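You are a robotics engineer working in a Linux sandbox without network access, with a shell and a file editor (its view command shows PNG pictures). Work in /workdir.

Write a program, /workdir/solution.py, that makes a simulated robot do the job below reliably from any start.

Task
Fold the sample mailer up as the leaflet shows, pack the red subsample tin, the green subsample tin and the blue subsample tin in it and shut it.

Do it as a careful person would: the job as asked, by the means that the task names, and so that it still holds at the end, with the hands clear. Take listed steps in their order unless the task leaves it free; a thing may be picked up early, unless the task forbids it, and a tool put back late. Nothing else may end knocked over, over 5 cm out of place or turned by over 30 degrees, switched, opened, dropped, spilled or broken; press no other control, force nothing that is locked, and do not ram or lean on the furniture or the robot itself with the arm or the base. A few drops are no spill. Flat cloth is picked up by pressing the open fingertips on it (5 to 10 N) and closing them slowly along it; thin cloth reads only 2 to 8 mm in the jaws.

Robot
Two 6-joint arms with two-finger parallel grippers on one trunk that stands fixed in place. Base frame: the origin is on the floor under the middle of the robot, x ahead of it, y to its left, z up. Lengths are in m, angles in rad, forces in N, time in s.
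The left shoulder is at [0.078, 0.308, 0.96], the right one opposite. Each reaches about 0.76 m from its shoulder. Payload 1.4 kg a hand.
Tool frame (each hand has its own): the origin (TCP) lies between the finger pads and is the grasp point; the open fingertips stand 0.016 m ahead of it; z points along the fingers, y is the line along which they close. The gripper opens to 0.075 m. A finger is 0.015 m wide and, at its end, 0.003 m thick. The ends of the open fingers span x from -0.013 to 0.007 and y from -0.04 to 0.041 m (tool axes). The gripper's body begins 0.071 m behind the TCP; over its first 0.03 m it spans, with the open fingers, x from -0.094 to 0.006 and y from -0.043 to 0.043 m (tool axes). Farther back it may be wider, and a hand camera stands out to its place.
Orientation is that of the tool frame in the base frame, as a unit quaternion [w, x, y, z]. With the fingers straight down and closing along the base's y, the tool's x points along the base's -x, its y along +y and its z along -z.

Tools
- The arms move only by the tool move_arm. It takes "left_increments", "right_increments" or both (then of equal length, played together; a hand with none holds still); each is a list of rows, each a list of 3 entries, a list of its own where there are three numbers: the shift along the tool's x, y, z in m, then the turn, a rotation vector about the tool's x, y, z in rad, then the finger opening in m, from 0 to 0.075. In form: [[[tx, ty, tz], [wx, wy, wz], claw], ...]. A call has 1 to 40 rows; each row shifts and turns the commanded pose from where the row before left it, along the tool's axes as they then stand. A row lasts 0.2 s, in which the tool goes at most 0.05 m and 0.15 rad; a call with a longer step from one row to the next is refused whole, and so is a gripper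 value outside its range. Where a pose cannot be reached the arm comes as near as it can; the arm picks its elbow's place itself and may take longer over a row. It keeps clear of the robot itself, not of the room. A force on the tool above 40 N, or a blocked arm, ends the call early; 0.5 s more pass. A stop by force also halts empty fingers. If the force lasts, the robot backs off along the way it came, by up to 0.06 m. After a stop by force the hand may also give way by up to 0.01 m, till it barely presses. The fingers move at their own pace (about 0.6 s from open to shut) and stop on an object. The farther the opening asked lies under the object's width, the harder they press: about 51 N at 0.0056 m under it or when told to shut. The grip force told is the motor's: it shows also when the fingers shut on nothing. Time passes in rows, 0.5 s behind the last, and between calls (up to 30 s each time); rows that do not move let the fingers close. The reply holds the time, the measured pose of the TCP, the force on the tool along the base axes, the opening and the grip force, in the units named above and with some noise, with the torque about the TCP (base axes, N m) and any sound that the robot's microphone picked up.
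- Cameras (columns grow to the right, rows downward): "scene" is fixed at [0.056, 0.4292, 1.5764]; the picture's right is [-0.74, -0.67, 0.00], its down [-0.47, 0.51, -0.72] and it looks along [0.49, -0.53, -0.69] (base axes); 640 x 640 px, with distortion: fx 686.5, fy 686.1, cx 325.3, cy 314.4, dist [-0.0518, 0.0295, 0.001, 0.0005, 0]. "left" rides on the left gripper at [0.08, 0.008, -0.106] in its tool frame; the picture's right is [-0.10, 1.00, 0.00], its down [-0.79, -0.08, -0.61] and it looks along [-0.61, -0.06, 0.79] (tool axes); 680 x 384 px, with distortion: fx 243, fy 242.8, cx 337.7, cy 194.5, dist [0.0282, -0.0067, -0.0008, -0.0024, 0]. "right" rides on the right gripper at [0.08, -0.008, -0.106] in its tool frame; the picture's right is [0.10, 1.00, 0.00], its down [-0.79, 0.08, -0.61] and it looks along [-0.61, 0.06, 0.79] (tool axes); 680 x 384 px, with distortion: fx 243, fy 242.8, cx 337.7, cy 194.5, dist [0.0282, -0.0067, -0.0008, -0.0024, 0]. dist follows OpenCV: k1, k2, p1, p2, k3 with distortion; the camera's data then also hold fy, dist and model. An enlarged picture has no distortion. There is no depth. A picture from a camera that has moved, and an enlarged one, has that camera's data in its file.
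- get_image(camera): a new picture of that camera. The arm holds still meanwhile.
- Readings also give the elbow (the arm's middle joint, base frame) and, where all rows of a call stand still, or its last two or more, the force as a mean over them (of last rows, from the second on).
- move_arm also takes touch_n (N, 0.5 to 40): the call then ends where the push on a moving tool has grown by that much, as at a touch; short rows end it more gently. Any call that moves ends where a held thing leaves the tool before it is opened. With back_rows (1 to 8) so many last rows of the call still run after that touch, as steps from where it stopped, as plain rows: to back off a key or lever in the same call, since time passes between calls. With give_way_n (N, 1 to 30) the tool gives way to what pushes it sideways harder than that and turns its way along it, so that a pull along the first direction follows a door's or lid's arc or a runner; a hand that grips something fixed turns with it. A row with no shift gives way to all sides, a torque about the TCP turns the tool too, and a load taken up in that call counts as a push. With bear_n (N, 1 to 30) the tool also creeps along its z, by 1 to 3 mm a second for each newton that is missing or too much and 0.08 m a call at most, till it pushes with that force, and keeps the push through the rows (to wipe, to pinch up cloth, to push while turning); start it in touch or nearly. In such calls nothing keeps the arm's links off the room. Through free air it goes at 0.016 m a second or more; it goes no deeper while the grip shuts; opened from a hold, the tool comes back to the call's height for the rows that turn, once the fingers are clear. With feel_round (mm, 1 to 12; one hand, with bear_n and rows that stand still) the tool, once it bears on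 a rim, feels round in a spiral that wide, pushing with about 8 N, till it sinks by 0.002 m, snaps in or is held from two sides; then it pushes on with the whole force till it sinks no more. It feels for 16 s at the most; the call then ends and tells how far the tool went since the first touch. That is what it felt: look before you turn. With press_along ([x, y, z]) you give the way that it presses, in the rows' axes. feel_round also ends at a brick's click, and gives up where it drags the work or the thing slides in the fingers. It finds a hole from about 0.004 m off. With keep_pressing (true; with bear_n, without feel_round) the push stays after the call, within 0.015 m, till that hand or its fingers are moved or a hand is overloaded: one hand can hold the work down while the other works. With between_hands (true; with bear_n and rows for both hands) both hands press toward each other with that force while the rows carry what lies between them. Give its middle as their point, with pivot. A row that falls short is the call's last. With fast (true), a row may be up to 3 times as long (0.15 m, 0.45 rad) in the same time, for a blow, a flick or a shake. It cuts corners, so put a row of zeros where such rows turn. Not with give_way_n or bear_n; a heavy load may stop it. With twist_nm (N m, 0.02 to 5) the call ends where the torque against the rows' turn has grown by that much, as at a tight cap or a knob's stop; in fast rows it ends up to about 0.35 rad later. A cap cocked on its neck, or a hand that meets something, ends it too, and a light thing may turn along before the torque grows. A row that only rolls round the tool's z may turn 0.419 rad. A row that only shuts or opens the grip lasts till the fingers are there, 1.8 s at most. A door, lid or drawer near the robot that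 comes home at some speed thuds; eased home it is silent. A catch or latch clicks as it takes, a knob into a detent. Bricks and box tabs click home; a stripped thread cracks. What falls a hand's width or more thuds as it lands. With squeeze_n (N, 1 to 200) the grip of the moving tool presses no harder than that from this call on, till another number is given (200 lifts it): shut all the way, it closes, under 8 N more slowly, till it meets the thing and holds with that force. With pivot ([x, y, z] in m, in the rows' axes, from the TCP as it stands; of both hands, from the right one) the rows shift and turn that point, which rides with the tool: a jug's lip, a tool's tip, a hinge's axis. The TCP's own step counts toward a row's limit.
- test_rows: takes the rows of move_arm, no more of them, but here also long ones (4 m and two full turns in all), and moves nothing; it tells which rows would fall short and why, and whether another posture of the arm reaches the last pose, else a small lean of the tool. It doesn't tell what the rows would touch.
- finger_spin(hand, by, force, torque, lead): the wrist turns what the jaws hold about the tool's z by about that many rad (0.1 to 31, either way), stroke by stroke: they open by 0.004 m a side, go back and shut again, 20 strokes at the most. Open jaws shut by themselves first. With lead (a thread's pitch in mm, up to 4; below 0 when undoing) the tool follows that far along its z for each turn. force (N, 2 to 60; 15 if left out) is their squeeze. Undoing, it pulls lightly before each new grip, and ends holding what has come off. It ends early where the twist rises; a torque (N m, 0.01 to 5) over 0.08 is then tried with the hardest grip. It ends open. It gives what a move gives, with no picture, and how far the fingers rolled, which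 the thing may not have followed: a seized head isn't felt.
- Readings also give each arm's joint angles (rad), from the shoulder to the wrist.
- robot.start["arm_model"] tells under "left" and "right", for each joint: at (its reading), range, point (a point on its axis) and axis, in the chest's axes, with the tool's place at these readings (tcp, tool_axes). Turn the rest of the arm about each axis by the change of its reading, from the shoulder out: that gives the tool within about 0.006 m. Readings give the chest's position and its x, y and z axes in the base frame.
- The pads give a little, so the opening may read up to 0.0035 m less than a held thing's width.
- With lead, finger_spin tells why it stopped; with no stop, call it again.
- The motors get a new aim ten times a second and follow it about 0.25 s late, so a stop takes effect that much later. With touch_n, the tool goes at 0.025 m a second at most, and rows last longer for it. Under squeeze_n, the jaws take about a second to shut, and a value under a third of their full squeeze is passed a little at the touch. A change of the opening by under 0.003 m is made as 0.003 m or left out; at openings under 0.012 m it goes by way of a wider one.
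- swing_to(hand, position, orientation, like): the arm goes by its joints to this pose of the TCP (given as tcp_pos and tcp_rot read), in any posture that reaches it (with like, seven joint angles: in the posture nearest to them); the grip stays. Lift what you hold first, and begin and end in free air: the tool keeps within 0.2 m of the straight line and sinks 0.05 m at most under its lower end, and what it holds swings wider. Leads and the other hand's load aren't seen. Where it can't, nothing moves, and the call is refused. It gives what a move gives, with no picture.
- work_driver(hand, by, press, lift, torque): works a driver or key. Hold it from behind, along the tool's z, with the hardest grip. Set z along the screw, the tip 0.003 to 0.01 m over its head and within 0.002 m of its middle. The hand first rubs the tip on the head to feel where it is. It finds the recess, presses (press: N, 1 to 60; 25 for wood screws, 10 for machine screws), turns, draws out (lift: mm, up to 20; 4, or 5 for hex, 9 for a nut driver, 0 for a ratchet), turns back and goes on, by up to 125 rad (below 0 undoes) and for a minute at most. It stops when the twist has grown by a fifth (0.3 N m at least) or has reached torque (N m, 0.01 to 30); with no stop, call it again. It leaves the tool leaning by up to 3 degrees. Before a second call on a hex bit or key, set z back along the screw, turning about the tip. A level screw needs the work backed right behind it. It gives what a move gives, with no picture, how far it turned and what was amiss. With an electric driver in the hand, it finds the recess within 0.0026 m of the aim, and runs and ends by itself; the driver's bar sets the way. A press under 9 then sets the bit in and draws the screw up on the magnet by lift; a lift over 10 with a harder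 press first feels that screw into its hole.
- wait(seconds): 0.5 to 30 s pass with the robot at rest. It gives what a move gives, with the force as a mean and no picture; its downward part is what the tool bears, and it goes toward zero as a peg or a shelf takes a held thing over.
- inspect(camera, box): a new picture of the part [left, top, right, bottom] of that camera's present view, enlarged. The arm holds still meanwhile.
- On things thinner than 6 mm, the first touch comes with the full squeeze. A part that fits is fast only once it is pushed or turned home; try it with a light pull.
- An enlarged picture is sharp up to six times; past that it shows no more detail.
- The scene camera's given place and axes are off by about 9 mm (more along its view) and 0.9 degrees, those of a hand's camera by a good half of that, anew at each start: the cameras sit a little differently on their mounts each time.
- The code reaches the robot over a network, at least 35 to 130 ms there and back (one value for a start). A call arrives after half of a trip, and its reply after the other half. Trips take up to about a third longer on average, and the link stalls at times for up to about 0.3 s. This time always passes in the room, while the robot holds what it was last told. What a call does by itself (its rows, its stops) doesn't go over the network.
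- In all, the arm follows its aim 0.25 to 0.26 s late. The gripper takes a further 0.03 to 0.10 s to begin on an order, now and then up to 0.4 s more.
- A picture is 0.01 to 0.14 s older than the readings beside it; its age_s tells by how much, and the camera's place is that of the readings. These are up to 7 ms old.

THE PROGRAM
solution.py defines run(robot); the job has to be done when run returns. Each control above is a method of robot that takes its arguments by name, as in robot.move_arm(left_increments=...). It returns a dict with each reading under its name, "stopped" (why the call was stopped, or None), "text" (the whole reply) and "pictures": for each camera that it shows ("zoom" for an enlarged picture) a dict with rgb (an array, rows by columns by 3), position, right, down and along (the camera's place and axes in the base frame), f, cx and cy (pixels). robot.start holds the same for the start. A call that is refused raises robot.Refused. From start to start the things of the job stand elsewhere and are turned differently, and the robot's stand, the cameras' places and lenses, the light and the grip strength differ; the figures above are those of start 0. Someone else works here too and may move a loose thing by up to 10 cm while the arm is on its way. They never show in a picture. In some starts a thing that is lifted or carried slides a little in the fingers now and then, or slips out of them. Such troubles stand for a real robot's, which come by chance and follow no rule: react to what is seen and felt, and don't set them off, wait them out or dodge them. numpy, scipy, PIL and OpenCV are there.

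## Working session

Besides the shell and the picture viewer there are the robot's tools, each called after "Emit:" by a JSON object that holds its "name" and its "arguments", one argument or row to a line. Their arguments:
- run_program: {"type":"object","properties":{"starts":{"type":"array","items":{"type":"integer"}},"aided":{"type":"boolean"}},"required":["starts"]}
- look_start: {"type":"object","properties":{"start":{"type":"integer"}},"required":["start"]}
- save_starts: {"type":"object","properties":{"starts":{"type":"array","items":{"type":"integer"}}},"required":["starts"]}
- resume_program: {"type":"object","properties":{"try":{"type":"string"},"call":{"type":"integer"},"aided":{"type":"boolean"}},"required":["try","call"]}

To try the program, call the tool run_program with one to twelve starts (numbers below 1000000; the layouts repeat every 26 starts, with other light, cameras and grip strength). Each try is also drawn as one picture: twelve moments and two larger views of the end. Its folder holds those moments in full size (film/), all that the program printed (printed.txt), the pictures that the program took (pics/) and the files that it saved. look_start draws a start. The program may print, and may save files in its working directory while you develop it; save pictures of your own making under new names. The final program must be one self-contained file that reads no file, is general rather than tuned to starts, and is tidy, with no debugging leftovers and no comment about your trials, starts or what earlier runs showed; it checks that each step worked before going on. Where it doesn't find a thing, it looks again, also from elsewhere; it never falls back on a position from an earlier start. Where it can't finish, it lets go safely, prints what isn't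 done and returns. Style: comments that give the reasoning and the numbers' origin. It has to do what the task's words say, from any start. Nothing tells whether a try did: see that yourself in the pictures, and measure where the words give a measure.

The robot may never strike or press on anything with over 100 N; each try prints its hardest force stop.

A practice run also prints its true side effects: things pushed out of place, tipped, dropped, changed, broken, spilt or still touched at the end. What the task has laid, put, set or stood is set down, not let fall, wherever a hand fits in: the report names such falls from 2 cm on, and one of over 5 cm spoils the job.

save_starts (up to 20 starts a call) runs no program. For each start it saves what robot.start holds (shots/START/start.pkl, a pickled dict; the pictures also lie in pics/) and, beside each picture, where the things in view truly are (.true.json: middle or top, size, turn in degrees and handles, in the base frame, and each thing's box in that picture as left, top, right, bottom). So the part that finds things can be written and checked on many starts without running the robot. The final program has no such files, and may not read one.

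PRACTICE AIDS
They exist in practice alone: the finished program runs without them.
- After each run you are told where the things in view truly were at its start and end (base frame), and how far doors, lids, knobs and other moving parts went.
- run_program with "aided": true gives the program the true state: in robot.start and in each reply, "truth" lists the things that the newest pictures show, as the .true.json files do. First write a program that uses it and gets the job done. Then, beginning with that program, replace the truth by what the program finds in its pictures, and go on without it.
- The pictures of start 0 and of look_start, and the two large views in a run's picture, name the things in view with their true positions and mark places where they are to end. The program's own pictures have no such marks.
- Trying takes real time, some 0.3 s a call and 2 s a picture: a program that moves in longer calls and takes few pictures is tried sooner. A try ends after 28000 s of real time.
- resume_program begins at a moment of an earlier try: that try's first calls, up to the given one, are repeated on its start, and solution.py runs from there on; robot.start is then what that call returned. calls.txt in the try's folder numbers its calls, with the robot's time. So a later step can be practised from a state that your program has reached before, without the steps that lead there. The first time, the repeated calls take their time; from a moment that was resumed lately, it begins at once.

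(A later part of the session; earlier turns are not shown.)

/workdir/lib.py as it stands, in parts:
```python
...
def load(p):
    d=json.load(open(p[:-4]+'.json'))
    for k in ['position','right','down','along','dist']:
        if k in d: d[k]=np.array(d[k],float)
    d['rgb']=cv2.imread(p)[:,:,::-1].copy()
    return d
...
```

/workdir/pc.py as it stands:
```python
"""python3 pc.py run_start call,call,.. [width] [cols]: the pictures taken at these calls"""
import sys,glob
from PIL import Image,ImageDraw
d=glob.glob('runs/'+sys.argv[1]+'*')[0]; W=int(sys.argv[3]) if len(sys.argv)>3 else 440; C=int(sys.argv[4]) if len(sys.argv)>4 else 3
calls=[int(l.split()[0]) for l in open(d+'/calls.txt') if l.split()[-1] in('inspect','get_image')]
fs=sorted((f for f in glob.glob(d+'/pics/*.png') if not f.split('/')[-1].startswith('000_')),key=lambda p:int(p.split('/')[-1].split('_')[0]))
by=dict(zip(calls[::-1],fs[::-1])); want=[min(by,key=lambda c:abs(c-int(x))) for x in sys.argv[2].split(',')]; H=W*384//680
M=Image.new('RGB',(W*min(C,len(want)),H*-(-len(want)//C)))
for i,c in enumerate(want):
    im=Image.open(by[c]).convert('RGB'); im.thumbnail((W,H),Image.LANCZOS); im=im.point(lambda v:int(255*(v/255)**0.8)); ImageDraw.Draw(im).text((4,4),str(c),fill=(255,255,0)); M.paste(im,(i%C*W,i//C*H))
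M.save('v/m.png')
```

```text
truly, at the start (base frame, m): sample mailer middle [0.431, -0.236, 0.741], turned -79.0 degrees; subsample tin middle [0.626, -0.026, 0.749], turned 157.0 degrees; sample mailer inside top [0.435, -0.236, 0.743], turned -79.0 degrees; subsample tin middle [0.658, 0.099, 0.749], turned 166.0 degrees; subsample tin middle [0.379, -0.482, 0.749], turned 156.0 degrees; sample mailer right front ear middle [0.375, -0.362, 0.741], turned to -0.0 degrees (shut 90.0, open 0.0); sample mailer front wall middle [0.352, -0.252, 0.741], turned to 0.0 degrees (shut 90.0, open 0.0); sample mailer right outer wall middle [0.454, -0.357, 0.741], turned to -0.0 degrees (shut 90.0, open 0.0); sample mailer right wall top middle [0.461, -0.388, 0.741], turned to -0.0 degrees (shut 90.0, open 0.0); sample mailer right inner wall middle [0.467, -0.419, 0.741], turned to -0.0 degrees (shut 90.0, open 0.0); sample mailer left front ear middle [0.332, -0.141, 0.741], turned to -0.0 degrees (shut 90.0, open 0.0); sample mailer right back ear middle [0.53, -0.332, 0.741], turned to 0.0 degrees (shut 90.0, open 0.0); sample mailer back wall middle [0.51, -0.221, 0.741], turned to -0.0 degrees (shut 90.0, open 0.0); sample mailer left outer wall middle [0.408, -0.116, 0.741], turned to -0.0 degrees (shut 90.0, open 0.0); sample mailer left wall top middle [0.402, -0.084, 0.741], turned to -0.0 degrees (shut 90.0, open 0.0); sample mailer left back ear middle [0.488, -0.111, 0.741], turned to 0.0 degrees (shut 90.0, open 0.0)
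truly, at the end (base frame, m): sample mailer middle [0.441, -0.067, 0.791], turned -76.0 degrees; subsample tin middle [0.526, 0.147, 0.749], turned 171.0 degrees; sample mailer inside top [0.443, -0.066, 0.788], turned -76.0 degrees; subsample tin middle [0.63, 0.274, 0.749], turned -177.0 degrees; subsample tin middle [0.379, -0.482, 0.749], turned 156.0 degrees; sample mailer right front ear middle [0.482, -0.149, 0.826], turned to 89.4 degrees (shut 90.0, open 0.0); sample mailer right outer wall middle [0.491, -0.15, 0.798], turned to 89.5 degrees (shut 90.0, open 0.0); sample mailer left wall top middle [0.473, 0.035, 0.805], turned to 94.9 degrees (shut 90.0, open 0.0); sample mailer right inner wall middle [0.49, -0.143, 0.798], turned to 84.4 degrees (shut 90.0, open 0.0); sample mailer left outer wall middle [0.445, 0.031, 0.798], turned to 89.5 degrees (shut 90.0, open 0.0); sample mailer front wall middle [0.456, -0.063, 0.848], turned to 89.4 degrees (shut 90.0, open 0.0); sample mailer left inner wall middle [0.447, 0.024, 0.798], turned to 84.4 degrees (shut 90.0, open 0.0); sample mailer right wall top middle [0.517, -0.14, 0.805], turned to 94.9 degrees (shut 90.0, open 0.0); sample mailer right back ear middle [0.496, -0.146, 0.769], turned to 89.4 degrees (shut 90.0, open 0.0); sample mailer left lid wing middle [0.531, 0.062, 0.75], turned to 0.2 degrees (shut 90.0, open 0.0); sample mailer back wall middle [0.48, -0.057, 0.748], turned to 89.5 degrees (shut 90.0, open 0.0)
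truly, parts that move: sample mailer right front ear turns from 90 (shut) to 0 (open) degrees: -0 at the start, -0 to 137.4 on the way, 89.4 at the end; sample mailer front wall turns from 90 (shut) to 0 (open) degrees: 0 at the start, 0 to 101.1 on the way, 89.4 at the end; sample mailer right outer wall turns from 90 (shut) to 0 (open) degrees: -0 at the start, -0.1 to 90.5 on the way, 89.5 at the end; sample mailer right wall top turns from 90 (shut) to 0 (open) degrees: -0 at the start, -0.8 to 98.2 on the way, 94.9 at the end; sample mailer right inner wall turns from 90 (shut) to 0 (open) degrees: -0 at the start, -0 to 111 on the way, 84.4 at the end; sample mailer left front ear turns from 90 (shut) to 0 (open) degrees: -0 at the start, -0 to 138.6 on the way, 89.4 at the end; sample mailer right back ear turns from 90 (shut) to 0 (open) degrees: 0 at the start, -36.8 to 139.9 on the way, 89.4 at the end; sample mailer back wall turns from 90 (shut) to 0 (open) degrees: -0 at the start, -0.1 to 160.3 on the way, 89.5 at the end

start 113: the program ran to its end; ended at 493 s after 281 calls; force stops 0; side effects: none; picture: runs/141_start113/film.png
truly, at the start (base frame, m): sample mailer middle [0.477, -0.241, 0.741], turned 59.0 degrees; subsample tin middle [0.621, 0.099, 0.749], turned 81.0 degrees; sample mailer inside top [0.474, -0.239, 0.743], turned 59.0 degrees; subsample tin middle [0.444, 0.213, 0.749], turned -40.0 degrees; subsample tin middle [0.562, -0.471, 0.749], turned -156.0 degrees; sample mailer tuck flap middle [0.276, -0.121, 0.741], turned to -0.0 degrees (shut 90.0, open 0.0); sample mailer right lid wing middle [0.393, -0.071, 0.741], turned to 0.0 degrees (shut 90.0, open 0.0); sample mailer left lid wing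 middle [0.287, -0.248, 0.741], turned to 0.0 degrees (shut 90.0, open 0.0); sample mailer lid middle [0.341, -0.159, 0.741], turned to -0.0 degrees (shut 90.0, open 0.0); sample mailer left back ear middle [0.352, -0.297, 0.741], turned to 0.0 degrees (shut 90.0, open 0.0); sample mailer back wall middle [0.408, -0.2, 0.741], turned to -0.0 degrees (shut 90.0, open 0.0); sample mailer left outer wall middle [0.414, -0.346, 0.741], turned to -0.0 degrees (shut 90.0, open 0.0); sample mailer left wall top middle [0.398, -0.374, 0.741], turned to 0.0 degrees (shut 90.0, open 0.0); sample mailer right back ear middle [0.467, -0.104, 0.741], turned to 0.0 degrees (shut 90.0, open 0.0); sample mailer left inner wall middle [0.382, -0.401, 0.741], turned to 0.0 degrees (shut 90.0, open 0.0); sample mailer left front ear middle [0.487, -0.378, 0.741], turned to -0.0 degrees (shut 90.0, open 0.0)
truly, at the end (base frame, m): sample mailer middle [0.477, -0.241, 0.741], turned 59.0 degrees; subsample tin middle [0.621, 0.099, 0.749], turned 81.0 degrees; sample mailer inside top [0.474, -0.239, 0.743], turned 59.0 degrees; subsample tin middle [0.444, 0.213, 0.749], turned -40.0 degrees; subsample tin middle [0.562, -0.471, 0.749], turned -156.0 degrees; sample mailer left back ear middle [0.352, -0.297, 0.741], turned to 0.0 degrees (shut 90.0, open 0.0); sample mailer left lid wing middle [0.287, -0.248, 0.741], turned to 0.0 degrees (shut 90.0, open 0.0); sample mailer left outer wall middle [0.414, -0.346, 0.741], turned to -0.0 degrees (shut 90.0, open 0.0); sample mailer left wall top middle [0.398, -0.374, 0.741], turned to 0.0 degrees (shut 90.0, open 0.0); sample mailer back wall middle [0.408, -0.2, 0.741], turned to -0.0 degrees (shut 90.0, open 0.0); sample mailer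 left inner wall middle [0.382, -0.401, 0.741], turned to 0.0 degrees (shut 90.0, open 0.0); sample mailer lid middle [0.341, -0.159, 0.741], turned to -0.0 degrees (shut 90.0, open 0.0); sample mailer tuck flap middle [0.276, -0.121, 0.741], turned to -0.0 degrees (shut 90.0, open 0.0); sample mailer left front ear middle [0.487, -0.378, 0.741], turned to -0.0 degrees (shut 90.0, open 0.0); sample mailer front wall middle [0.546, -0.282, 0.741], turned to 0.0 degrees (shut 90.0, open 0.0); sample mailer right lid wing middle [0.393, -0.071, 0.741], turned to 0.0 degrees (shut 90.0, open 0.0)
truly, parts that move: sample mailer tuck flap turns from 90 (shut) to 0 (open) degrees: -0 at the start, -0 to -0 on the way, -0 at the end; sample mailer right lid wing turns from 90 (shut) to 0 (open) degrees: 0 at the start, 0 to 0 on the way, 0 at the end; sample mailer left lid wing turns from 90 (shut) to 0 (open) degrees: 0 at the start, 0 to 0 on the way, 0 at the end; sample mailer lid turns from 90 (shut) to 0 (open) degrees: -0 at the start, -0 to -0 on the way, -0 at the end; sample mailer left back ear turns from 90 (shut) to 0 (open) degrees: 0 at the start, 0 to 0 on the way, 0 at the end; sample mailer back wall turns from 90 (shut) to 0 (open) degrees: -0 at the start, -0 to -0 on the way, -0 at the end; sample mailer left outer wall turns from 90 (shut) to 0 (open) degrees: -0 at the start, -0 to -0 on the way, -0 at the end; sample mailer left wall top turns from 90 (shut) to 0 (open) degrees: 0 at the start, 0 to 0 on the way, 0 at the end
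```

```bash
cd /workdir && python3 odd.py 141 | cut -c1-300
```

```text
== 141_start77 layout 25
144 crease the front wall | 154 M2,-9,-1 fw=0 
154 crease the front wall | 166 M2,-8,-1 fw=5 
530 pack the red tin| 544 M4,7,2 | FAR 554 left hand out of reach, approached as far as the arm can row 1 (row 1: the arm can't take that pose from this posture; short by 0.0 m and 0.07 rad) | swing 555 l [0 1 0] 0.8 | swing 556 r [ 0 0 -1] 0.7 | TROUBLE 556 an arm fell short of its way pack/set_in/
DONE
MB 194 calls 786 pics 181 time 1353 real 1474
== 141_start94 layout 16
76 put the blue tin aside| TROUBLE 80 the blue tin is not where it was 0.0199 0.0724 put_aside/pick_tin/pick_tin | 86 M186,53,-99 | tins(12) r[-1 0] g[1 0] b[-32 -66]
98 put the blue tin aside| tins(4) b[-1 5]
119 slide the blank within reach | 126 M-29,9,-98 | 133 M-37,-41,-37 | 140 M-11,-52,-5 | 147 M-5,-9,-1 
147 slide the blank within reach | 154 M-1,-2,-0 
835 press the lid shut | 847 M-6,-7,3 l=90 tf=85 rlw=101 WIDE
DONE
MB 195 calls 847 pics 196 time 1460 real 1522
== 141_start96 layout 18
95 slide the blank within reach | 102 M-5,58,-166 | 109 M-59,7,-92 | STOP 111 row 9 (left hand): the arm was blocked (hand | swing 112 l [1 0 1] 0.8 | swing 113 r [0 0 0] 0.9 | TROUBLE 113 row 9 (left hand): the arm was blo slide_home/slide/_logged/move/send | 122 M-54,8,-92 
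122 slide the blank within reach | 129 M-25,-46,-11 | 136 M-5,-10,-2 | 143 M-1,-1,-0 
DONE
MB 190 calls 817 pics 184 time 1419 real 1504
== 141_start103 layout 25
217 raise the back wall | 224 M2,-3,2 | 251 M-7,-24,4 bw=135 rlw=-15 | 267 M-3,-4,-1 bw=92 rbe=-40 rlw=-5 lbe=-40 WIDE
DONE
MB 196 calls 773 pics 179 time 1368 real 1557
== 141_start104 layout 0
583 pack the blue tin| 597 M-3,2,0 | 611 M-2,3,0 | tins(6) r[1 1] g[0 0] b[ 5 10] @[3 0] @[-41 -2] @[39 5]
617 pack the blue tin | 629 M-2,2,0 | tins(6) r[-1 4] g[0 0] b[-3 -7] @[0 0] @[-41 -2] @[57 0]
785 press the lid shut | 797 M6,-4,1 l=90 tf=84 WIDE
DONE
MB 193 calls 797 pics 185 time 1340 real 1418
== 141_start105 layout 1
DONE
MB 188 calls 798 pics 177 time 1400 real 1466
== 141_start108 layout 4
37 put the red tin aside| STOP 51 row 6 (left hand): the held thing left the to | swing 52 l [0 0 0] 0.8 | STOP 52 stopped (left hand): the held thing left the | swing 53 r [0 0 0] 0.7 | TROUBLE 53 a tin slipped out of the fingers 0.0 0.02 put_aside/carry | 59 M49,-35,16 
591 pack the green tin| 605 M5,-2,0 | swing 607 l [0 0 0] 0.7 | swing 608 r [0 0 0] 0.8 | TROUBLE 608 a tin slipped out of the fingers 0.0 0.02 pack/set_in/carry | 614 M4,-2,0 | tins(6) r[1 1] g[ -77 -151] b[ 2 -3] @[1 2]
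620 pack the green tin| 634 M4,-2,0 | 648 M4,-2,0 | tins(6) r[0 0] g[-2 3] b[0 2] @[2 1] @[-48 -2]
DONE
MB 188 calls 828 pics 190 time 1406 real 1513
== 141_start111 layout 7
516 pack the red tin| TROUBLE 520 the red tin is not where it was 0.0716 0.02 pack/set_in/pick_tin/pick_tin | 526 M-5,2,-0 | no green 531 0.60 | tins(10) r[-89 -27] g[-2 1] b[0 0]
536 pack the red tin| TROUBLE 553 the mailer is not seen pack/set_in/look/measure/measure
GIVEN UP the mailer is not seen
MB 216 calls 629 pics 178 time 1390 real 1681
== 141_start113 layout 9
0 find the mailer and the tins | TROUBLE 29 the blank did not lie still to be measured survey/survey/calibrate/calibrate
29 find the mailer and the tins | TROUBLE 57 the blank did not lie still to be measured survey/survey/calibrate/calibrate
57 find the mailer and the tins | TROUBLE 85 the blank did not lie still to be measured survey/survey/calibrate/calibrate
85 find the mailer and the tins | TROUBLE 113 the blank did not lie still to be measured survey/survey/calibrate/calibrate
113 find the mailer and the tins | TROUBLE 141 the blank did not lie still to be measured survey/survey/calibrate/calibrate
141 find the mailer and the tins | TROUBLE 169 the blank did not lie still to be measured survey/survey/calibrate/calibrate
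169 find the mailer and the tins | TROUBLE 197 the blank did not lie still to be measured survey/survey/calibrate/calibrate
197 find the mailer and the tins | TROUBLE 225 the blank did not lie still to be measured survey/survey/calibrate/calibrate
225 find the mailer and the tins | TROUBLE 253 the blank did not lie still to be measured survey/survey/calibrate/calibrate
253 find the mailer and the tins | TROUBLE 281 the blank did not lie still to be measured survey/survey/calibrate/calibrate
GIVEN UP cannot find the mailer and the tins
MB 140 calls 281 pics 160 time 493 real 325
== 141_start120 layout 16
93 slide the blank within reach | 100 M-32,9,-98 | 107 M-35,-42,-35 | 114 M-9,-54,-4 | 121 M-4,-7,-1 
121 slide the blank within reach | 128 M-2,-2,-0 
428 roll the left inner wall down till it clicks | 446 M4,-3,1 low=92 lwt=83 liw=59 | swing 451 l [0 0 0] 0.9 | STOP 451 stopped (left hand): the held thing left the | swing 452 r [1 0 1] 0.7 | 460 M5,-5,1 bw=89 lfe=89 lbe=90 low=90 lwt=78 liw=97 
598 pack the green tin| 612 M-4,3,1 | FAR 622 right hand out of reach, approached as far as the arm can row 1 (row 1: the arm can't take that pose from this posture; short by 0.0 m and 0.052 rad) | swing 623 l [ 0 -1 0] 0.8 | swing 624 r [0 0 0] 0.8 | TROUBLE 624 an arm fell short of its way pack/se
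635 pack the blue tin| 649 M-2,1,1 | STOP 659 row 2 (right hand): force at 40 N (the readin | swing 660 l [0 0 0] 0.8 | swing 661 r [0 0 0] 0.7 | TROUBLE 661 row 2 (right hand): the force on t pack/set_in/jaws/send | 667 M3,-1,1 | no green 676 0.48| no green 684 0.47| no green 700 0.48| no green 708
GIVEN UP the green tin is not seen
MB 196 calls 732 pics 189 time 1208 real 1267
```

```bash
cd /workdir && sed -n '/press the left/,$p' runs/141_start111/log.txt | cut -c1-200 | head -24; echo; sed -n '/pack the red/,$p' runs/141_start120/log.txt | cut -c1-160 | head -36; python3 - <<'E'
import pickle,numpy as np
for r,a,b in(('141_start120',613,622),('141_start120',650,659),('141_start77',545,554),('141_start111',516,551)):
    M=pickle.load(open(f'/workdir/runs/{r}/moves.pkl','rb')); print(r)
    print(' | '.join(f"{m['call']}{m['h'][0]} {m['by'][-1][:3]}{np.round(m['tip']*1000).astype(int)}F{np.round(m['F']).astype(int)}".replace('  ',' ')+(str(np.round(m['err']*1000).astype(int)) if 'err' in m and r!='141_start111' else '') for m in M if a<=m['call']<=b))
E
python3 pc.py 141_start111 525,540,544,545 440 2
```

```text
490 press the left wall's top flat
   496 M-5,2,0    
   506 M-5,2,-0    
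506 press the right wall's top flat
   516 M-5,1,-0    
516 pack the red tin
   no red 520 0.00
  TROUBLE 520 the red tin is not where it was 0.0716 0.02 pack/set_in/pick_tin/pick_tin
   526 M-5,2,-0    
   no red 529 0.41
   no green 531 0.60
   tins(10) r[-89 -27] g[-2  1] b[0 0]
536 pack the red tin
   grip L6 tip5,-5 w40.8
  TROUBLE 553 the mailer is not seen pack/set_in/look/measure/measure
GIVEN UP the mailer is not seen
MB 216 calls 629 pics 178 time 1390 real 1681

565 pack the red tin
   grip L22 tip-0,-1 w40.6
   579 M-2,3,2    
   593 M-3,3,1    
   tins(5) r[ 0 -3] g[-1  1] b[-1  1] @[-42   0]
598 pack the green tin
   grip L14 tip-7,7 w40.6
   612 M-4,3,1    
  FAR 622 right hand out of reach, approached as far as the arm can row 1 (row 1: the arm can't take that pose from this posture; short by 0.0 m and 0.052 rad)
   swing 623 l [ 0 -1  0] 0.8
   swing 624 r [0 0 0] 0.8
  TROUBLE 624 an arm fell short of its way pack/set_in/jaws/send
   630 M-1,1,1    
   tins(5) r[-2 -2] g[-126  441] b[ 0 -1] @[-42   1] @[7 3]
635 pack the blue tin
   grip L6 tip1,-1 w41.0
   649 M-2,1,1    
  STOP 659 row 2 (right hand): force at 40 N (the readin
   swing 660 l [0 0 0] 0.8
   swing 661 r [0 0 0] 0.7
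  TROUBLE 661 stopped in row 2 (right hand): the force on t pack/set_in/jaws/send
   667 M3,-1,1    
   no green 671 0.49
   no green 676 0.48
   no green 680 0.49
   no green 684 0.47
   no green 695 0.48
   no green 700 0.48
   no green 704 0.48
   no green 708 0.47
   no green 719 0.49
   no green 724 0.48
   no green 728 0.48
   no green 732 0.48
GIVEN UP the green tin is not seen
MB 196 calls 732 pics 189 time 1208 real 1267
141_start120
613r car[-2 1 -2]F[0 1 3][  0  -2  10 -10  -8  -6] | 615r set[-3 -2 -4]F[ 5 5 -2] | 616r car[-2 -2 0]F[ 0 -1 4][ 4 -3  5  3  7 10] | 618r set[3 2 0]F[ 7 4 -2] | 619r car[3 3 6]F[4 4 8][ 2 -8 -6  2 -2 -5] | 621r set[2 3 6]F[ 3 0 10]
141_start120
650r car[-1 0 -3]F[-1 0 1][  0   1   9 -11  -1  -6] | 652r set[-1 -2 -2]F[ 3 3 -1] | 653r car[-2 -1 10]F[ 0 -2 8][  3 -23   1  22   1   9] | 655r set[-1 0 8]F[-2 -2 14] | 656r car[-1 0 16]F[ 3 2 14][  1 -29 -13  43   1   2] | 658r set[-1 0 13]F[-2 -1 21]
141_start77
545l car[-1 0 -6]F[0 0 2][ 3 14 -5 -3  3 -4] | 547l set[ 0 1 -2]F[ 1 0 -4] | 548l car[-1 1 -5]F[ 1 -1 2][ 1 15 -9  3  6  4] | 550l set[ 0 1 -5]F[ 8 -8 -2] | 551l car[0 0 1]F[1 0 2][ 1 -1  2  2  1 -5] | 553l set[ 0 -2 1]F[ 3 -2 4]
141_start111
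517l tra[ 1 1 -2]F[-10  3  0] | 519l set[-7 1 -7]F[ 9 -1 -1] | 521l bac[-2 2 -4]F[11 -2 -2] | 522l bac[-2 -1 -1]F[ 8 -2 -1] | 523l bac[-2 -3 -1]F[ 9 -2 -1] | 524l tra[-4 -2 0]F[ 5 -2 2] | 533l tra[-2 0 2]F[-6 -2 -3] | 533r tra[-1 0 0]F[-6 -2 -2] | 537r tra[ 2 0 -1]F[ 6 -1 1] | 538l tra[ 7 -2 4]F[-8 5 3] | 540l set[ 1 -2 2]F[11 -2 1] | 542l pic[-5 2 -3]F[0 0 2] | 544l set[ 3 -2 2]F[ 1 0 -2] | 545l pic[-3 -1 -3]F[-3 1 2] | 547l set[-2 0 -3]F[ 9 -3 -2]
```

View /workdir/v/m.png

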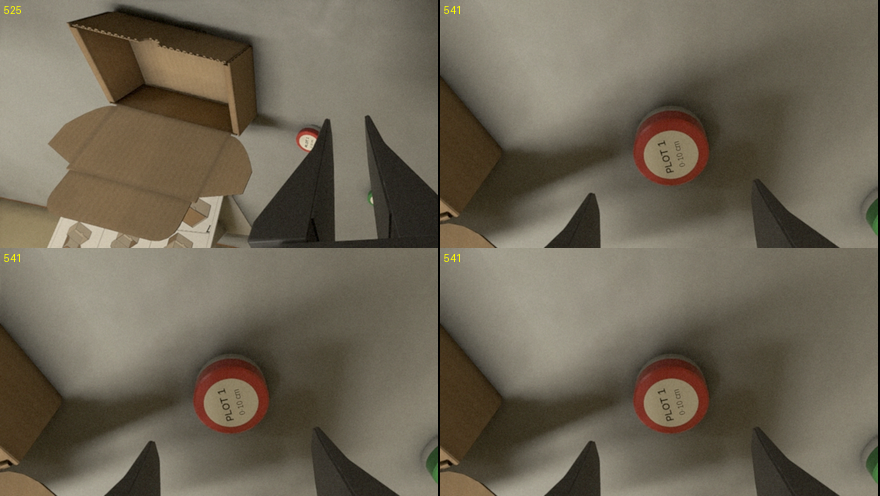

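```bash
cd /workdir; wc -l src/*.py; cat src/f_job.py
```

```text
   404 src/a_arm.py
   256 src/b_cal.py
   123 src/c_mailer.py
   354 src/d_see.py
   197 src/dev.py
   735 src/e_hands.py
   477 src/f_job.py
  2546 total


# ---------------------------------------------------------------- the job

TRIES = 10                  # so often a step is tried: a tin may slip out time and again
SLOTS = (-46, 0, 46)        # where the tins stand along the box (mm)


def in_work_room(home, point):
    """Whether a tin at this point would be in the way of the flat blank or of a hand working low beside it."""
    u, v, _ = home.flat("base", point)
    return abs(u) < 175 and v < 295 or abs(u) < 205 and v < 230 or abs(u) < 335 and v < 125


class Job(Folder):
    def __init__(self, robot):
        super().__init__(robot)
        self.flat_home = None   # where the blank is to lie
        self.tins = {}          # colour: where it stands
        self.batches = []       # calibration pictures
        self.tuned = False
        self.random = np.random.default_rng(0)      # for the poses from which they are taken
        self.table = None       # what else stands on the table
        self.tries = Counter()  # how often each step has been tried

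    # -- finding things

    def viewpoints(self):
        """Take the hands to the places from which they see the table, one at each turn: their
        stations, then high over their sides, then leaning forward, and last looking into the box."""
        self.stand_back(*HANDS)
        yield
        for aim in (lambda side: Aim([0.36, -0.3 * side, TABLE + 0.2], DOWN, 0.075),
                    lambda side: Aim([0.41, -0.3 * side, TABLE + 0.2], rot("y", -25) @ DOWN, 0.075),
                    lambda side: Aim(self.home.at(side * 170, -10, 160), self.home.hand(side * 90, side * 10), 0.075)):
            self.rig.travel({hand: aim(arm.side) for hand, arm in self.arms.items()}, hold=1)
            yield

    def survey(self):
        """Find the blank, calibrate the arms roughly against it, and choose where to fold it."""
        sights = [self.see(hand) for hand in HANDS]
        for _ in self.viewpoints():
            sights += [self.see(hand) for hand in HANDS]
            self.mailer = find_flat(map(self.evidence, sights), self.home, 0.3, 180)
            if self.mailer:
                break
        else:
            raise Trouble("the flat mailer is not seen")
        self.calibrate(4)
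        for sight in sights:
            sight.update()
        sights += self.batches[-1]["sights"]
        self.find_tins()
        self.table = TableMap(map(self.evidence, sights), self.mailer, self.tins.values())
        self.edge = front_edge(map(self.evidence, sights))
        # The arms work best on a mailer 0.42 m out, but its base has to lie on the table.
        self.home = Mailer([max(0.42, self.edge + 0.058), -0.03, TABLE], -96 if self.edge < 0.36 else -92)
        # While it is flat, it may have to stay nearer, for the leaflet. And a finger that closes on
        # the front wall's edge must not catch the table's edge just before it.
        for nearer in (0, -10, 10, 20, 30, 40, 45):
            self.flat_home = Mailer(self.home.centre - [nearer / 1000, 0, 0], self.home.yaw)
            if (not -0.008 < self.flat_home.at(35, -109.3, 0)[0] - self.edge < 0.022
                    and all(self.table.bare(self.flat_home.at(u, v, 0), 0.018) for u, v in ((-62, 250), (0, 254), (62, 250)))):
                break

    def calibrate(self, count):
        """Calibrate both arms from pictures of the flat blank, so many for each hand."""
        blank, batch = self.mailer, dict(centre=self.mailer.centre, yaw=self.mailer.yaw, sights=[])

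        def take(hand):
            sight = self.see(hand)
            seen = measure_against_blank(sight, blank, find_flat([self.evidence(sight)], blank, 0.1, 15) or blank)
            batch["sights"] += [sight] * (seen is not None)
            return seen

        def from_stations():
            self.rig.travel({hand: self.station(hand) for hand in HANDS}, hold=4)     # a picture is older than its readings
            return [take(hand) for hand in HANDS]

        before = from_stations()
        for hand, arm in self.arms.items():
            taken = [sight.q for past in self.batches for sight in past["sights"] if sight.arm is arm]
            self.rig.travel({OTHER[hand]: Aim([0.32, 0.36 * arm.side, 0.92], DOWN, 0.0)})
            for aim in calibration_aims(arm, blank.at(*MIDDLE), count, taken, self.random):
                self.rig.travel({hand: aim}, hold=4)
                take(hand)
        moved = [np.linalg.norm(a - b) for a, b in zip(before, from_stations()) if a is not None and b is not None]
        if min(moved, default=1) > 0.005 or any(sum(sight.arm is arm for sight in batch["sights"]) < count
                                                for arm in self.arms.values()):
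            raise Trouble("the blank did not lie still to be measured")
        self.batches.append(batch)
        calibrate(self.arms, self.batches)
        for batch in self.batches:      # a sound picture misses by 2 of its spreads at most
            batch["sights"] = [sight for sight in batch["sights"] if sight.miss < 5]
        calibrate(self.arms, self.batches)
        self.mailer = Mailer(batch["centre"], batch["yaw"])
        self.grey = {hand: table_tint([sight.view for sight in batch["sights"] if sight.arm.hand == hand]) for hand in HANDS}

    def tune(self):
        self.calibrate(6)
        self.tuned = True
        self.find_tins()

    def tin_at(self, colour, hand, guess):
        """Where an enlarged picture shows a tin near the guess, and how surely. A whole ring scores 0.8
        and more. A part of one, which a loop of cord may be too, counts as much where the tin was expected."""
        point, plain = tin_near(self.evidence(self.see(hand, round_tin(guess))), colour, guess)
        return plain + 0.18 * (colour in self.tins and np.linalg.norm(point - self.tins[colour]) < 0.03), point

    def find_tins(self, colours=COLOURS):
        """Try every patch of a tin's colour, those seen from nearest first."""
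        best = {colour: (0, None) for colour in colours}
        for _ in self.viewpoints():
            seen = {hand: self.evidence(self.see(hand)) for hand in HANDS}
            for colour in colours:
                guesses = [(hand, guess) for hand in HANDS for guess in tin_guesses(seen[hand], colour)[:3]]
                for hand, guess in sorted(guesses, key=lambda pair: np.linalg.norm(seen[pair[0]].view.place - pair[1])):
                    if best[colour][0] < 0.8:
                        found = self.tin_at(colour, hand, guess + CARD * UP * self.in_box(guess))
                        best[colour] = max(best[colour], found, key=lambda each: each[0])
            if min(sure for sure, _ in best.values()) >= 0.8:
                break
        for colour, (sure, point) in best.items():
            if sure < 0.62:
                raise Trouble(f"the {colour} tin is not seen")
            self.tins[colour] = point

    def find_mailer(self):
        for _ in self.viewpoints():
            with suppress(Trouble):
                return self.look(stay=HANDS)
        raise Trouble("the mailer is not seen")

    def look_round(self):
        self.look()
        self.find_tins()

    # -- setting out

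    def way_home(self):
        """The poses through which the blank is slid. A long turn is made near the table's edge, clear of the leaflet."""
        if abs(wrap(self.flat_home.yaw - self.mailer.yaw)) < 25:
            return [self.flat_home]
        middle = np.r_[self.edge + 0.15, self.flat_home.at(*MIDDLE)[1:]]
        ends = [Mailer(middle - rot("z", yaw) @ MIDDLE / 1000, yaw) for yaw in (self.mailer.yaw, self.flat_home.yaw)]
        return ends[int(np.linalg.norm(self.mailer.at(*MIDDLE) - middle) < 0.03):] + [self.flat_home]

    def at_home(self, leeway=1):
        u, v, _ = self.flat_home.flat("base", self.mailer.centre)
        return max(abs(u) / 15, abs(v) / 7, abs(wrap(self.mailer.yaw - self.flat_home.yaw)) / 2.5) < leeway

    def slide_home(self):
        for _ in range(4):
            if not self.at_home():
                self.slide(self.way_home()[0])

    def in_the_way(self, point):
        poses = [self.mailer] + self.way_home()
        swept = np.concatenate([a.toward(b, share).corners() for a, b in zip(poses, poses[1:])
                                for share in np.linspace(0, 1, 12)])
        hull = cv2.convexHull((swept[:, :2] * 1000).astype(np.float32))
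        return in_work_room(self.home, point) or cv2.pointPolygonTest(hull, tuple(point[:2] * 1000), True) > -36

    # -- tins

    def hand_for(self, point):
        return "left" if point[1] > self.home.centre[1] else "right"

    def tin_grip(self, hand, point, least=6):
        """The aim that grips a tin, leaning toward the shoulder no more than the reach asks for, and that lean."""
        arm = self.arms[hand]
        for lean in range(least, 47, 4):    # at more than 46 degrees the camera would meet the table
            axes = arm.leaning_back(point, lean)
            grip = Aim(np.r_[point[:2], TABLE + 0.01] + 0.003 * axes[:, 2], axes, 0.072)
            if arm.reaches([grip.shifted(0.04 * UP), grip], elbow=0.8):
                return grip, lean
        return None, 90

    def drag_tin(self, colour, hand, touch, way, way_in, way_out):
        """Press the shut fingertips on a tin's lid and slide it along."""
        self.stand_back(OTHER[hand])
        self.rig.travel({hand: way_in[0]})
        self.rig.move({hand: [*way_in[1:], touch.shifted(0.006 * UP)]})
        self.rig.settle(hand)
        self.rig.move({hand: [touch, touch.but(push=-5 * UP)]}, step=0.005)
        self.rig.follow(hand, [touch.shifted(way).but(push=-5 * UP + 1.5 * unit(way))], most=3, within=0.003, step=0.008)
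        self.rig.move({hand: [touch.shifted(way), touch.shifted(way + 0.01 * UP), *way_out]})
        self.tins[colour] = self.tins[colour] + way
        self.look_round()

    def draw_in(self, colour, hand):
        """Fetch a tin that stands too far to be gripped. With its camera aside the hand can lean further."""
        arm, point = self.arms[hand], self.tins[colour]
        inward = (arm.foot - point) * [1, 1, 0]
        way = inward * (1 - 0.635 / np.linalg.norm(inward))
        stretches = ((46, 0), (52, 0), (58, 0), (58, 0.006), (64, 0.006), (64, 0.012), (70, 0.014))
        for elbow, (lean, short) in [(0.75, each) for each in stretches] + [(0, stretches[-1])]:
            touch = Aim(point + short * unit(inward) + (TIN_TOP + 0.002) * UP,
                        arm.leaning_back(point, lean) @ rot("z", -arm.side * 90), 0)
            above = touch.shifted(0.025 * UP + 0.02 * unit(inward))
            if arm.reaches([above, touch], 0.045, elbow):
                clear = touch.shifted(0.05 * UP + way)
                return self.drag_tin(colour, hand, touch, way, [clear, above], [clear])
        raise Trouble(f"the {colour} tin stands out of reach")

    def draw_clear(self, colour, hand):
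        """Fetch a tin that has fallen too close to the box to be gripped."""
        mailer, side, point = self.mailer, self.arms[hand].side, self.tins[colour]
        u, v, _ = mailer.flat("base", point)
        touch = Aim(point + (TIN_TOP + 0.002) * UP, mailer.hand(0, side * 38), 0)
        way = mailer.at(side * 205, np.clip(v, -20, 100), 0) - point
        self.drag_tin(colour, hand, touch, way, [touch.shifted(way + 0.05 * UP), touch.shifted(0.02 * UP)],
                      [touch.shifted(way + 0.05 * UP)])

    def seat_tin(self, colour, hand):
        """Slide a tin that is in the box, but not in a slot, to the nearest free one."""
        mailer, side, point = self.mailer, self.arms[hand].side, self.tins[colour]
        u, _, _ = mailer.flat("base", point)
        way = mailer.at(self.eased(min(self.free_slots(), key=lambda slot: abs(slot - u))), 2, 2.8) - point
        touch = Aim(point + (TIN_TOP + 0.001) * UP, mailer.hand(side * 90, side * 12), 0)
        outside = touch.but(tip=mailer.at(side * 190, -25, 95))
        self.drag_tin(colour, hand, touch, way, [outside, touch.shifted(0.06 * UP), touch.shifted(0.02 * UP)],
                      [touch.shifted(way + 0.06 * UP), outside])

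    def pick_tin(self, colour, least_lean=6):
        """Grip a tin. It may have been moved, so the hand looks again from just above it."""
        point = self.tins[colour]
        hand = self.hand_for(point)
        arm, (grip, lean) = self.arms[hand], self.tin_grip(hand, point, least_lean)
        if grip is None:
            raise Trouble(f"the {colour} tin stands out of reach")
        self.stand_back(OTHER[hand])
        self.rig.travel({hand: grip.shifted(0.04 * UP)})
        self.rig.settle(hand)
        sure, seen = self.tin_at(colour, hand, point)
        if sure < 0.8 or np.linalg.norm(seen - point) > 0.015:
            raise Trouble(f"the {colour} tin is not where it was")
        self.tins[colour], grip = seen, grip.shifted(seen - point)
        self.rig.move({hand: [grip.shifted(0.025 * UP), grip.shifted(0.008 * UP)]}, step=0.015)
        self.rig.settle(hand)
        self.rig.move({hand: grip}, step=0.004)
        self.rig.settle(hand)
        self.rig.jaws(hand, 0.046, 1)
        self.rig.jaws(hand, 0, 4, squeeze_n=30)
        if not 0.036 < arm.width < 0.045:
            raise Trouble(f"the {colour} tin is not in the fingers")
        return hand, grip.but(opening=0), lean

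    def carry(self, hand, path, **options):
        """Take a held tin along a path. After a stop it goes on, unless the tin has slipped out."""
        arm = self.arms[hand]
        for _ in range(4):
            try:
                stop = self.rig.move({hand: path}, **options)
            except Trouble as trouble:
                stop = trouble
            if arm.width < 0.036:
                raise Trouble("a tin slipped out of the fingers")
            if not stop:
                return
            path = path[int(np.argmin([np.linalg.norm(aim.tip - arm.tip) for aim in path])):]
        raise Trouble("a tin cannot be carried on")

    def spare_spot(self, colour):
        """The nearest bare spot of the table that is out of the way and in easy reach."""
        point = self.tins[colour]
        hand = self.hand_for(point)
        spots = [np.array([x, y, TABLE]) for x in np.arange(self.edge + 0.06, 0.66, 0.02)
                 for y in np.arange(-0.52, 0.37, 0.02)]
        for spot in sorted(spots, key=lambda spot: np.linalg.norm(spot - point)):
            if (self.hand_for(spot) == hand and np.linalg.norm((spot - self.arms[hand].foot)[:2]) < 0.56
                    and all(np.linalg.norm(spot - tin) > 0.085 for other, tin in self.tins.items() if other != colour)
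                    and not any(self.in_the_way(spot + [dx, dy, 0]) for dx in (-0.01, 0.01) for dy in (-0.01, 0.01))
                    and self.table.bare(spot, 0.045)):
                return spot
        raise Trouble(f"there is no room to put the {colour} tin aside")

    def well_placed(self, colour):
        point = self.tins[colour]
        return not self.in_the_way(point) and self.tin_grip(self.hand_for(point), point)[1] <= 26

    def put_aside(self, colour):
        hand = self.hand_for(self.tins[colour])
        if self.tin_grip(hand, self.tins[colour])[0] is None:
            return self.draw_in(colour, hand)
        spot = self.spare_spot(colour)
        hand, grip, lean = self.pick_tin(colour, self.tin_grip(self.hand_for(spot), spot)[1])
        down = Aim(grip.tip + spot - self.tins[colour], self.arms[hand].leaning_back(spot, lean), 0)
        self.carry(hand, [grip.shifted(0.028 * UP), down.shifted(0.028 * UP)])
        self.carry(hand, [down.shifted(0.008 * UP), down], step=0.005)
        self.rig.jaws(hand, 0.06, 2, squeeze_n=200)
        self.rig.move({hand: down.but(opening=0.065).shifted(0.045 * UP)})
        self.tins[colour] = spot
        self.find_tins([colour])

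    def in_box(self, point):
        u, v, _ = self.mailer.flat("base", point)
        return bool(self.latched) and abs(u) < 85 and abs(v) < 48

    def packed(self, colour):
        """Whether a tin stands in a slot, where the wings and the tuck flap pass it."""
        u, v, _ = self.mailer.flat("base", self.tins[colour])
        return self.in_box(self.tins[colour]) and min(abs(u - slot) for slot in SLOTS) < 7 and v > -14

    def room(self, u):
        """How far a place along the box is from the packed tins, up to the slots' pitch (mm)."""
        return min([abs(u - self.mailer.flat("base", self.tins[colour])[0]) for colour in COLOURS if self.packed(colour)]
                   + [SLOTS[-1]])

    def free_slots(self):
        return [slot for slot in SLOTS if self.room(slot) > 21]

    def eased(self, slot):
        """A slot's place, shifted off the neighbours that crowd it."""
        return max(range(slot - 4, slot + 5), key=lambda u: self.room(u) - 0.1 * abs(u - slot))

    def pack(self, colour):
        """Do what brings a tin nearer to its place in the box."""
        self.let_go()
        point = self.tins[colour]
        hand, (u, v, _) = self.hand_for(point), self.mailer.flat("base", point)
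        if np.linalg.norm(self.mailer.centre - self.home.centre) > 0.03 or abs(self.mailer.yaw - self.home.yaw) > 8:
            self.hold_wall(self.hand_for(self.mailer.centre))
            self.let_go()
            self.find_tins()
        elif self.in_box(point):
            self.seat_tin(colour, hand)
        elif abs(u) < 170 and v < 130:
            self.draw_clear(colour, hand)
        elif self.tin_grip(hand, point)[1] > 26:
            self.put_aside(colour)
        else:
            self.set_in(colour)

    def set_in(self, colour):
        """Set a tin down in the box. Each hand fills its slots from the farthest, so no tin passes over another."""
        hand, grip, lean = self.pick_tin(colour)
        arm = self.arms[hand]
        mailer, side = self.look(stay=[hand]), arm.side
        waiting = sum(not self.packed(other) and self.hand_for(point) == hand for other, point in self.tins.items())
        slot = self.eased(self.free_slots()[::-side][:waiting][-1])
        axes = mailer.hand(side * 90, side * lean)

        def over(u, v, z, opening=0.0):
            return Aim(mailer.at(u, v, z + 10) + 0.003 * axes[:, 2], axes, opening)

        # Round the lid's wing before the hand turns, and low for as long as can be, lest the tin slip out.
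        u, v, _ = mailer.flat("base", grip.tip)
        way = [mailer.at(side * max(side * u, 225), v, 42), mailer.at(side * 225, -30, 42)]
        self.carry(hand, [grip.shifted(0.032 * UP), *(Aim(tip, arm.leaning_back(tip, lean), 0) for tip in way),
                          over(side * 195, -25, 48), over(side * 160, -20, 86), over(slot, -10, 80), over(slot, -4, 45),
                          over(slot, 0, 27)])
        self.rig.settle(hand)
        for z in (10, 3.5):
            self.carry(hand, [over(slot, 0, z)], step=0.008)
            self.rig.settle(hand)
        self.rig.jaws(hand, 0.047, 2, squeeze_n=200)
        self.rig.move({hand: [over(slot, 0, 30, 0.047), over(slot, -10, 74, 0.047), over(side * 190, -25, 95, 0.05)]})
        self.tins[colour] = mailer.at(slot, 0, 2.8)
        self.look_round()

    # -- the whole job

    def stages(self):
        """Per stage its steps: what is to be done, whether it is, and the move that does it."""
        def past(name, degrees):
            return lambda: self.mailer.angles[name] >= degrees

        def step(what, done, move, *arguments):
            return what, done, lambda: move(*arguments)

        def once(what, move, *arguments, done=lambda: True):
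            return step(what, lambda: self.tries[what] and done(), move, *arguments)

        def tipped(hand):
            return lambda: self.mailer.rolled(hand) >= 7

        def ear_steps(hand, walls=("back", "front"), degrees=68):
            # Once the side wall stands, it keeps the ears in.
            return [step(f"fold the {hand} {wall} ear in",
                         lambda name=f"{hand} {wall} ear": past(name, degrees)() or past(f"{hand} outer", 38)(),
                         self.fold_ear, hand, wall) for wall in walls]

        def side_steps(hand):
            return ear_steps(hand, degrees=55) + [
                step(f"raise the {hand} side wall", past(f"{hand} outer", 38), self.raise_side, hand),
                step("stand the back wall up", lambda: self.latched or past("back", 81)(), self.poke_back, hand),
                step(f"roll the {hand} inner wall down till it clicks", lambda: hand in self.latched, self.roll_side, hand)]

        def wing_steps(hand):
            return [step(f"crease the {hand} wing", past(f"{hand} wing", 40), self.crack_wing, hand),
                    step(f"fold the {hand} wing in", past(f"{hand} wing", 91), self.fold_wing, hand)]

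        def back_wall_up():
            # With its ears folded it can no longer be overbent, so a first result under 84 degrees is bettered.
            return past("back", 90 - 6 * self.tries["raise the back wall"])()

        return [
            [step("find the mailer and the tins", lambda: self.edge is not None, self.survey)],
            [*(step(f"put the {colour} tin aside", lambda colour=colour: self.well_placed(colour), self.put_aside, colour)
               for colour in COLOURS),
             step("slide the blank within reach", self.at_home, self.slide_home),
             step("calibrate the arms", lambda: self.tuned, self.tune)],
            [step("slide the blank back", lambda: self.at_home(3), self.slide_home),
             *(step(f"crease the {hand} side flap", tipped(hand), self.pry_side, hand) for hand in HANDS)],
            [step("crease the front wall", past("front", 4), self.pry_front),
             step("crease the back wall", past("back", 20), self.crack_back),
             step("raise the front wall", past("front", 40), self.raise_front),
             step("raise the back wall", back_wall_up, self.raise_back)],
            ear_steps("right"), ear_steps("left"), side_steps("left"), side_steps("right"),
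            [step("open the lid wide", lambda: self.mailer.angles["lid"] < -10, self.bend_lid_back, "right"),
             *(once(f"press the {hand} wall's top flat", self.press_rim, hand) for hand in HANDS)],
            [step(f"pack the {colour} tin", lambda colour=colour: self.packed(colour), self.pack, colour)
             for colour in COLOURS],
            wing_steps("right"), wing_steps("left"),
            [step("fold the tuck flap", past("tuck", 40), self.crack_tuck, "left")],
            # By itself the lid rests at 52 degrees at most: lower down, its hidden tuck flap is holding it.
            [step("crease the lid", past("lid", 26), self.crease_lid),
             step("put the tuck flap inside the front wall", past("lid", 58), self.tuck_in),
             once("press the lid shut", self.press_lid, done=past("lid", 87))]]

    def work_through(self, steps):
        """Do the first step that is not done, and look again, till all are done."""
        while True:
            what, _, move = next((step for step in steps if not step[1]()), (None,) * 3)
            if what is None:
                return
            if self.tries[what] == TRIES:
                raise Trouble(f"cannot {what}")
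            if self.edge is not None and self.mailer.centre[0] < self.edge + 0.015:
                raise Trouble("the mailer has slid to the table's edge")
            self.tries[what] += 1
            self.attempt(what, move)

    def attempt(self, what, move):
        """Make a move. After a mishap let go, and find again whatever may have been shifted."""
        try:
            move()
        except (Trouble, self.robot.Refused):
            self.make_safe()
            if self.edge is not None:
                self.insist(self.find_mailer)
            if "tin" in what.split():
                self.insist(self.find_tins)

    def insist(self, search):
        """A search that fails, or whose hands are stopped on their way, is made up to three times."""
        for _ in range(2):
            with suppress(Trouble, self.robot.Refused):
                return search()
            self.back_off()
        return search()

    def make_safe(self):
        """Set down a tin that is still in the fingers, and take both hands off the work."""
        for hand, arm in self.arms.items():
            if arm.aim.opening == 0 and 0.036 < arm.width < 0.045:
                with suppress(Trouble, self.robot.Refused):
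                    self.rig.move({hand: arm.aim.but(tip=[*arm.aim.tip[:2], TABLE + 0.012])}, step=0.01, touch_n=10)
        self.back_off()


def run(robot):
    job = Job(robot)
    stages = job.stages()
    for number, steps in enumerate(stages):
        try:
            job.work_through(steps)
        except (Trouble, robot.Refused) as trouble:
            job.make_safe()
            with suppress(Trouble, robot.Refused):
                job.stand_back(*HANDS)
            undone = [what for what, done, _ in steps if not done()]
            undone += [what for later in stages[number + 1:] for what, _, _ in later]
            print(f"Stopped: {trouble}. Not done: {'; '.join(dict.fromkeys(undone))}.")
            return
    print("The mailer is folded, packed and shut.")
```

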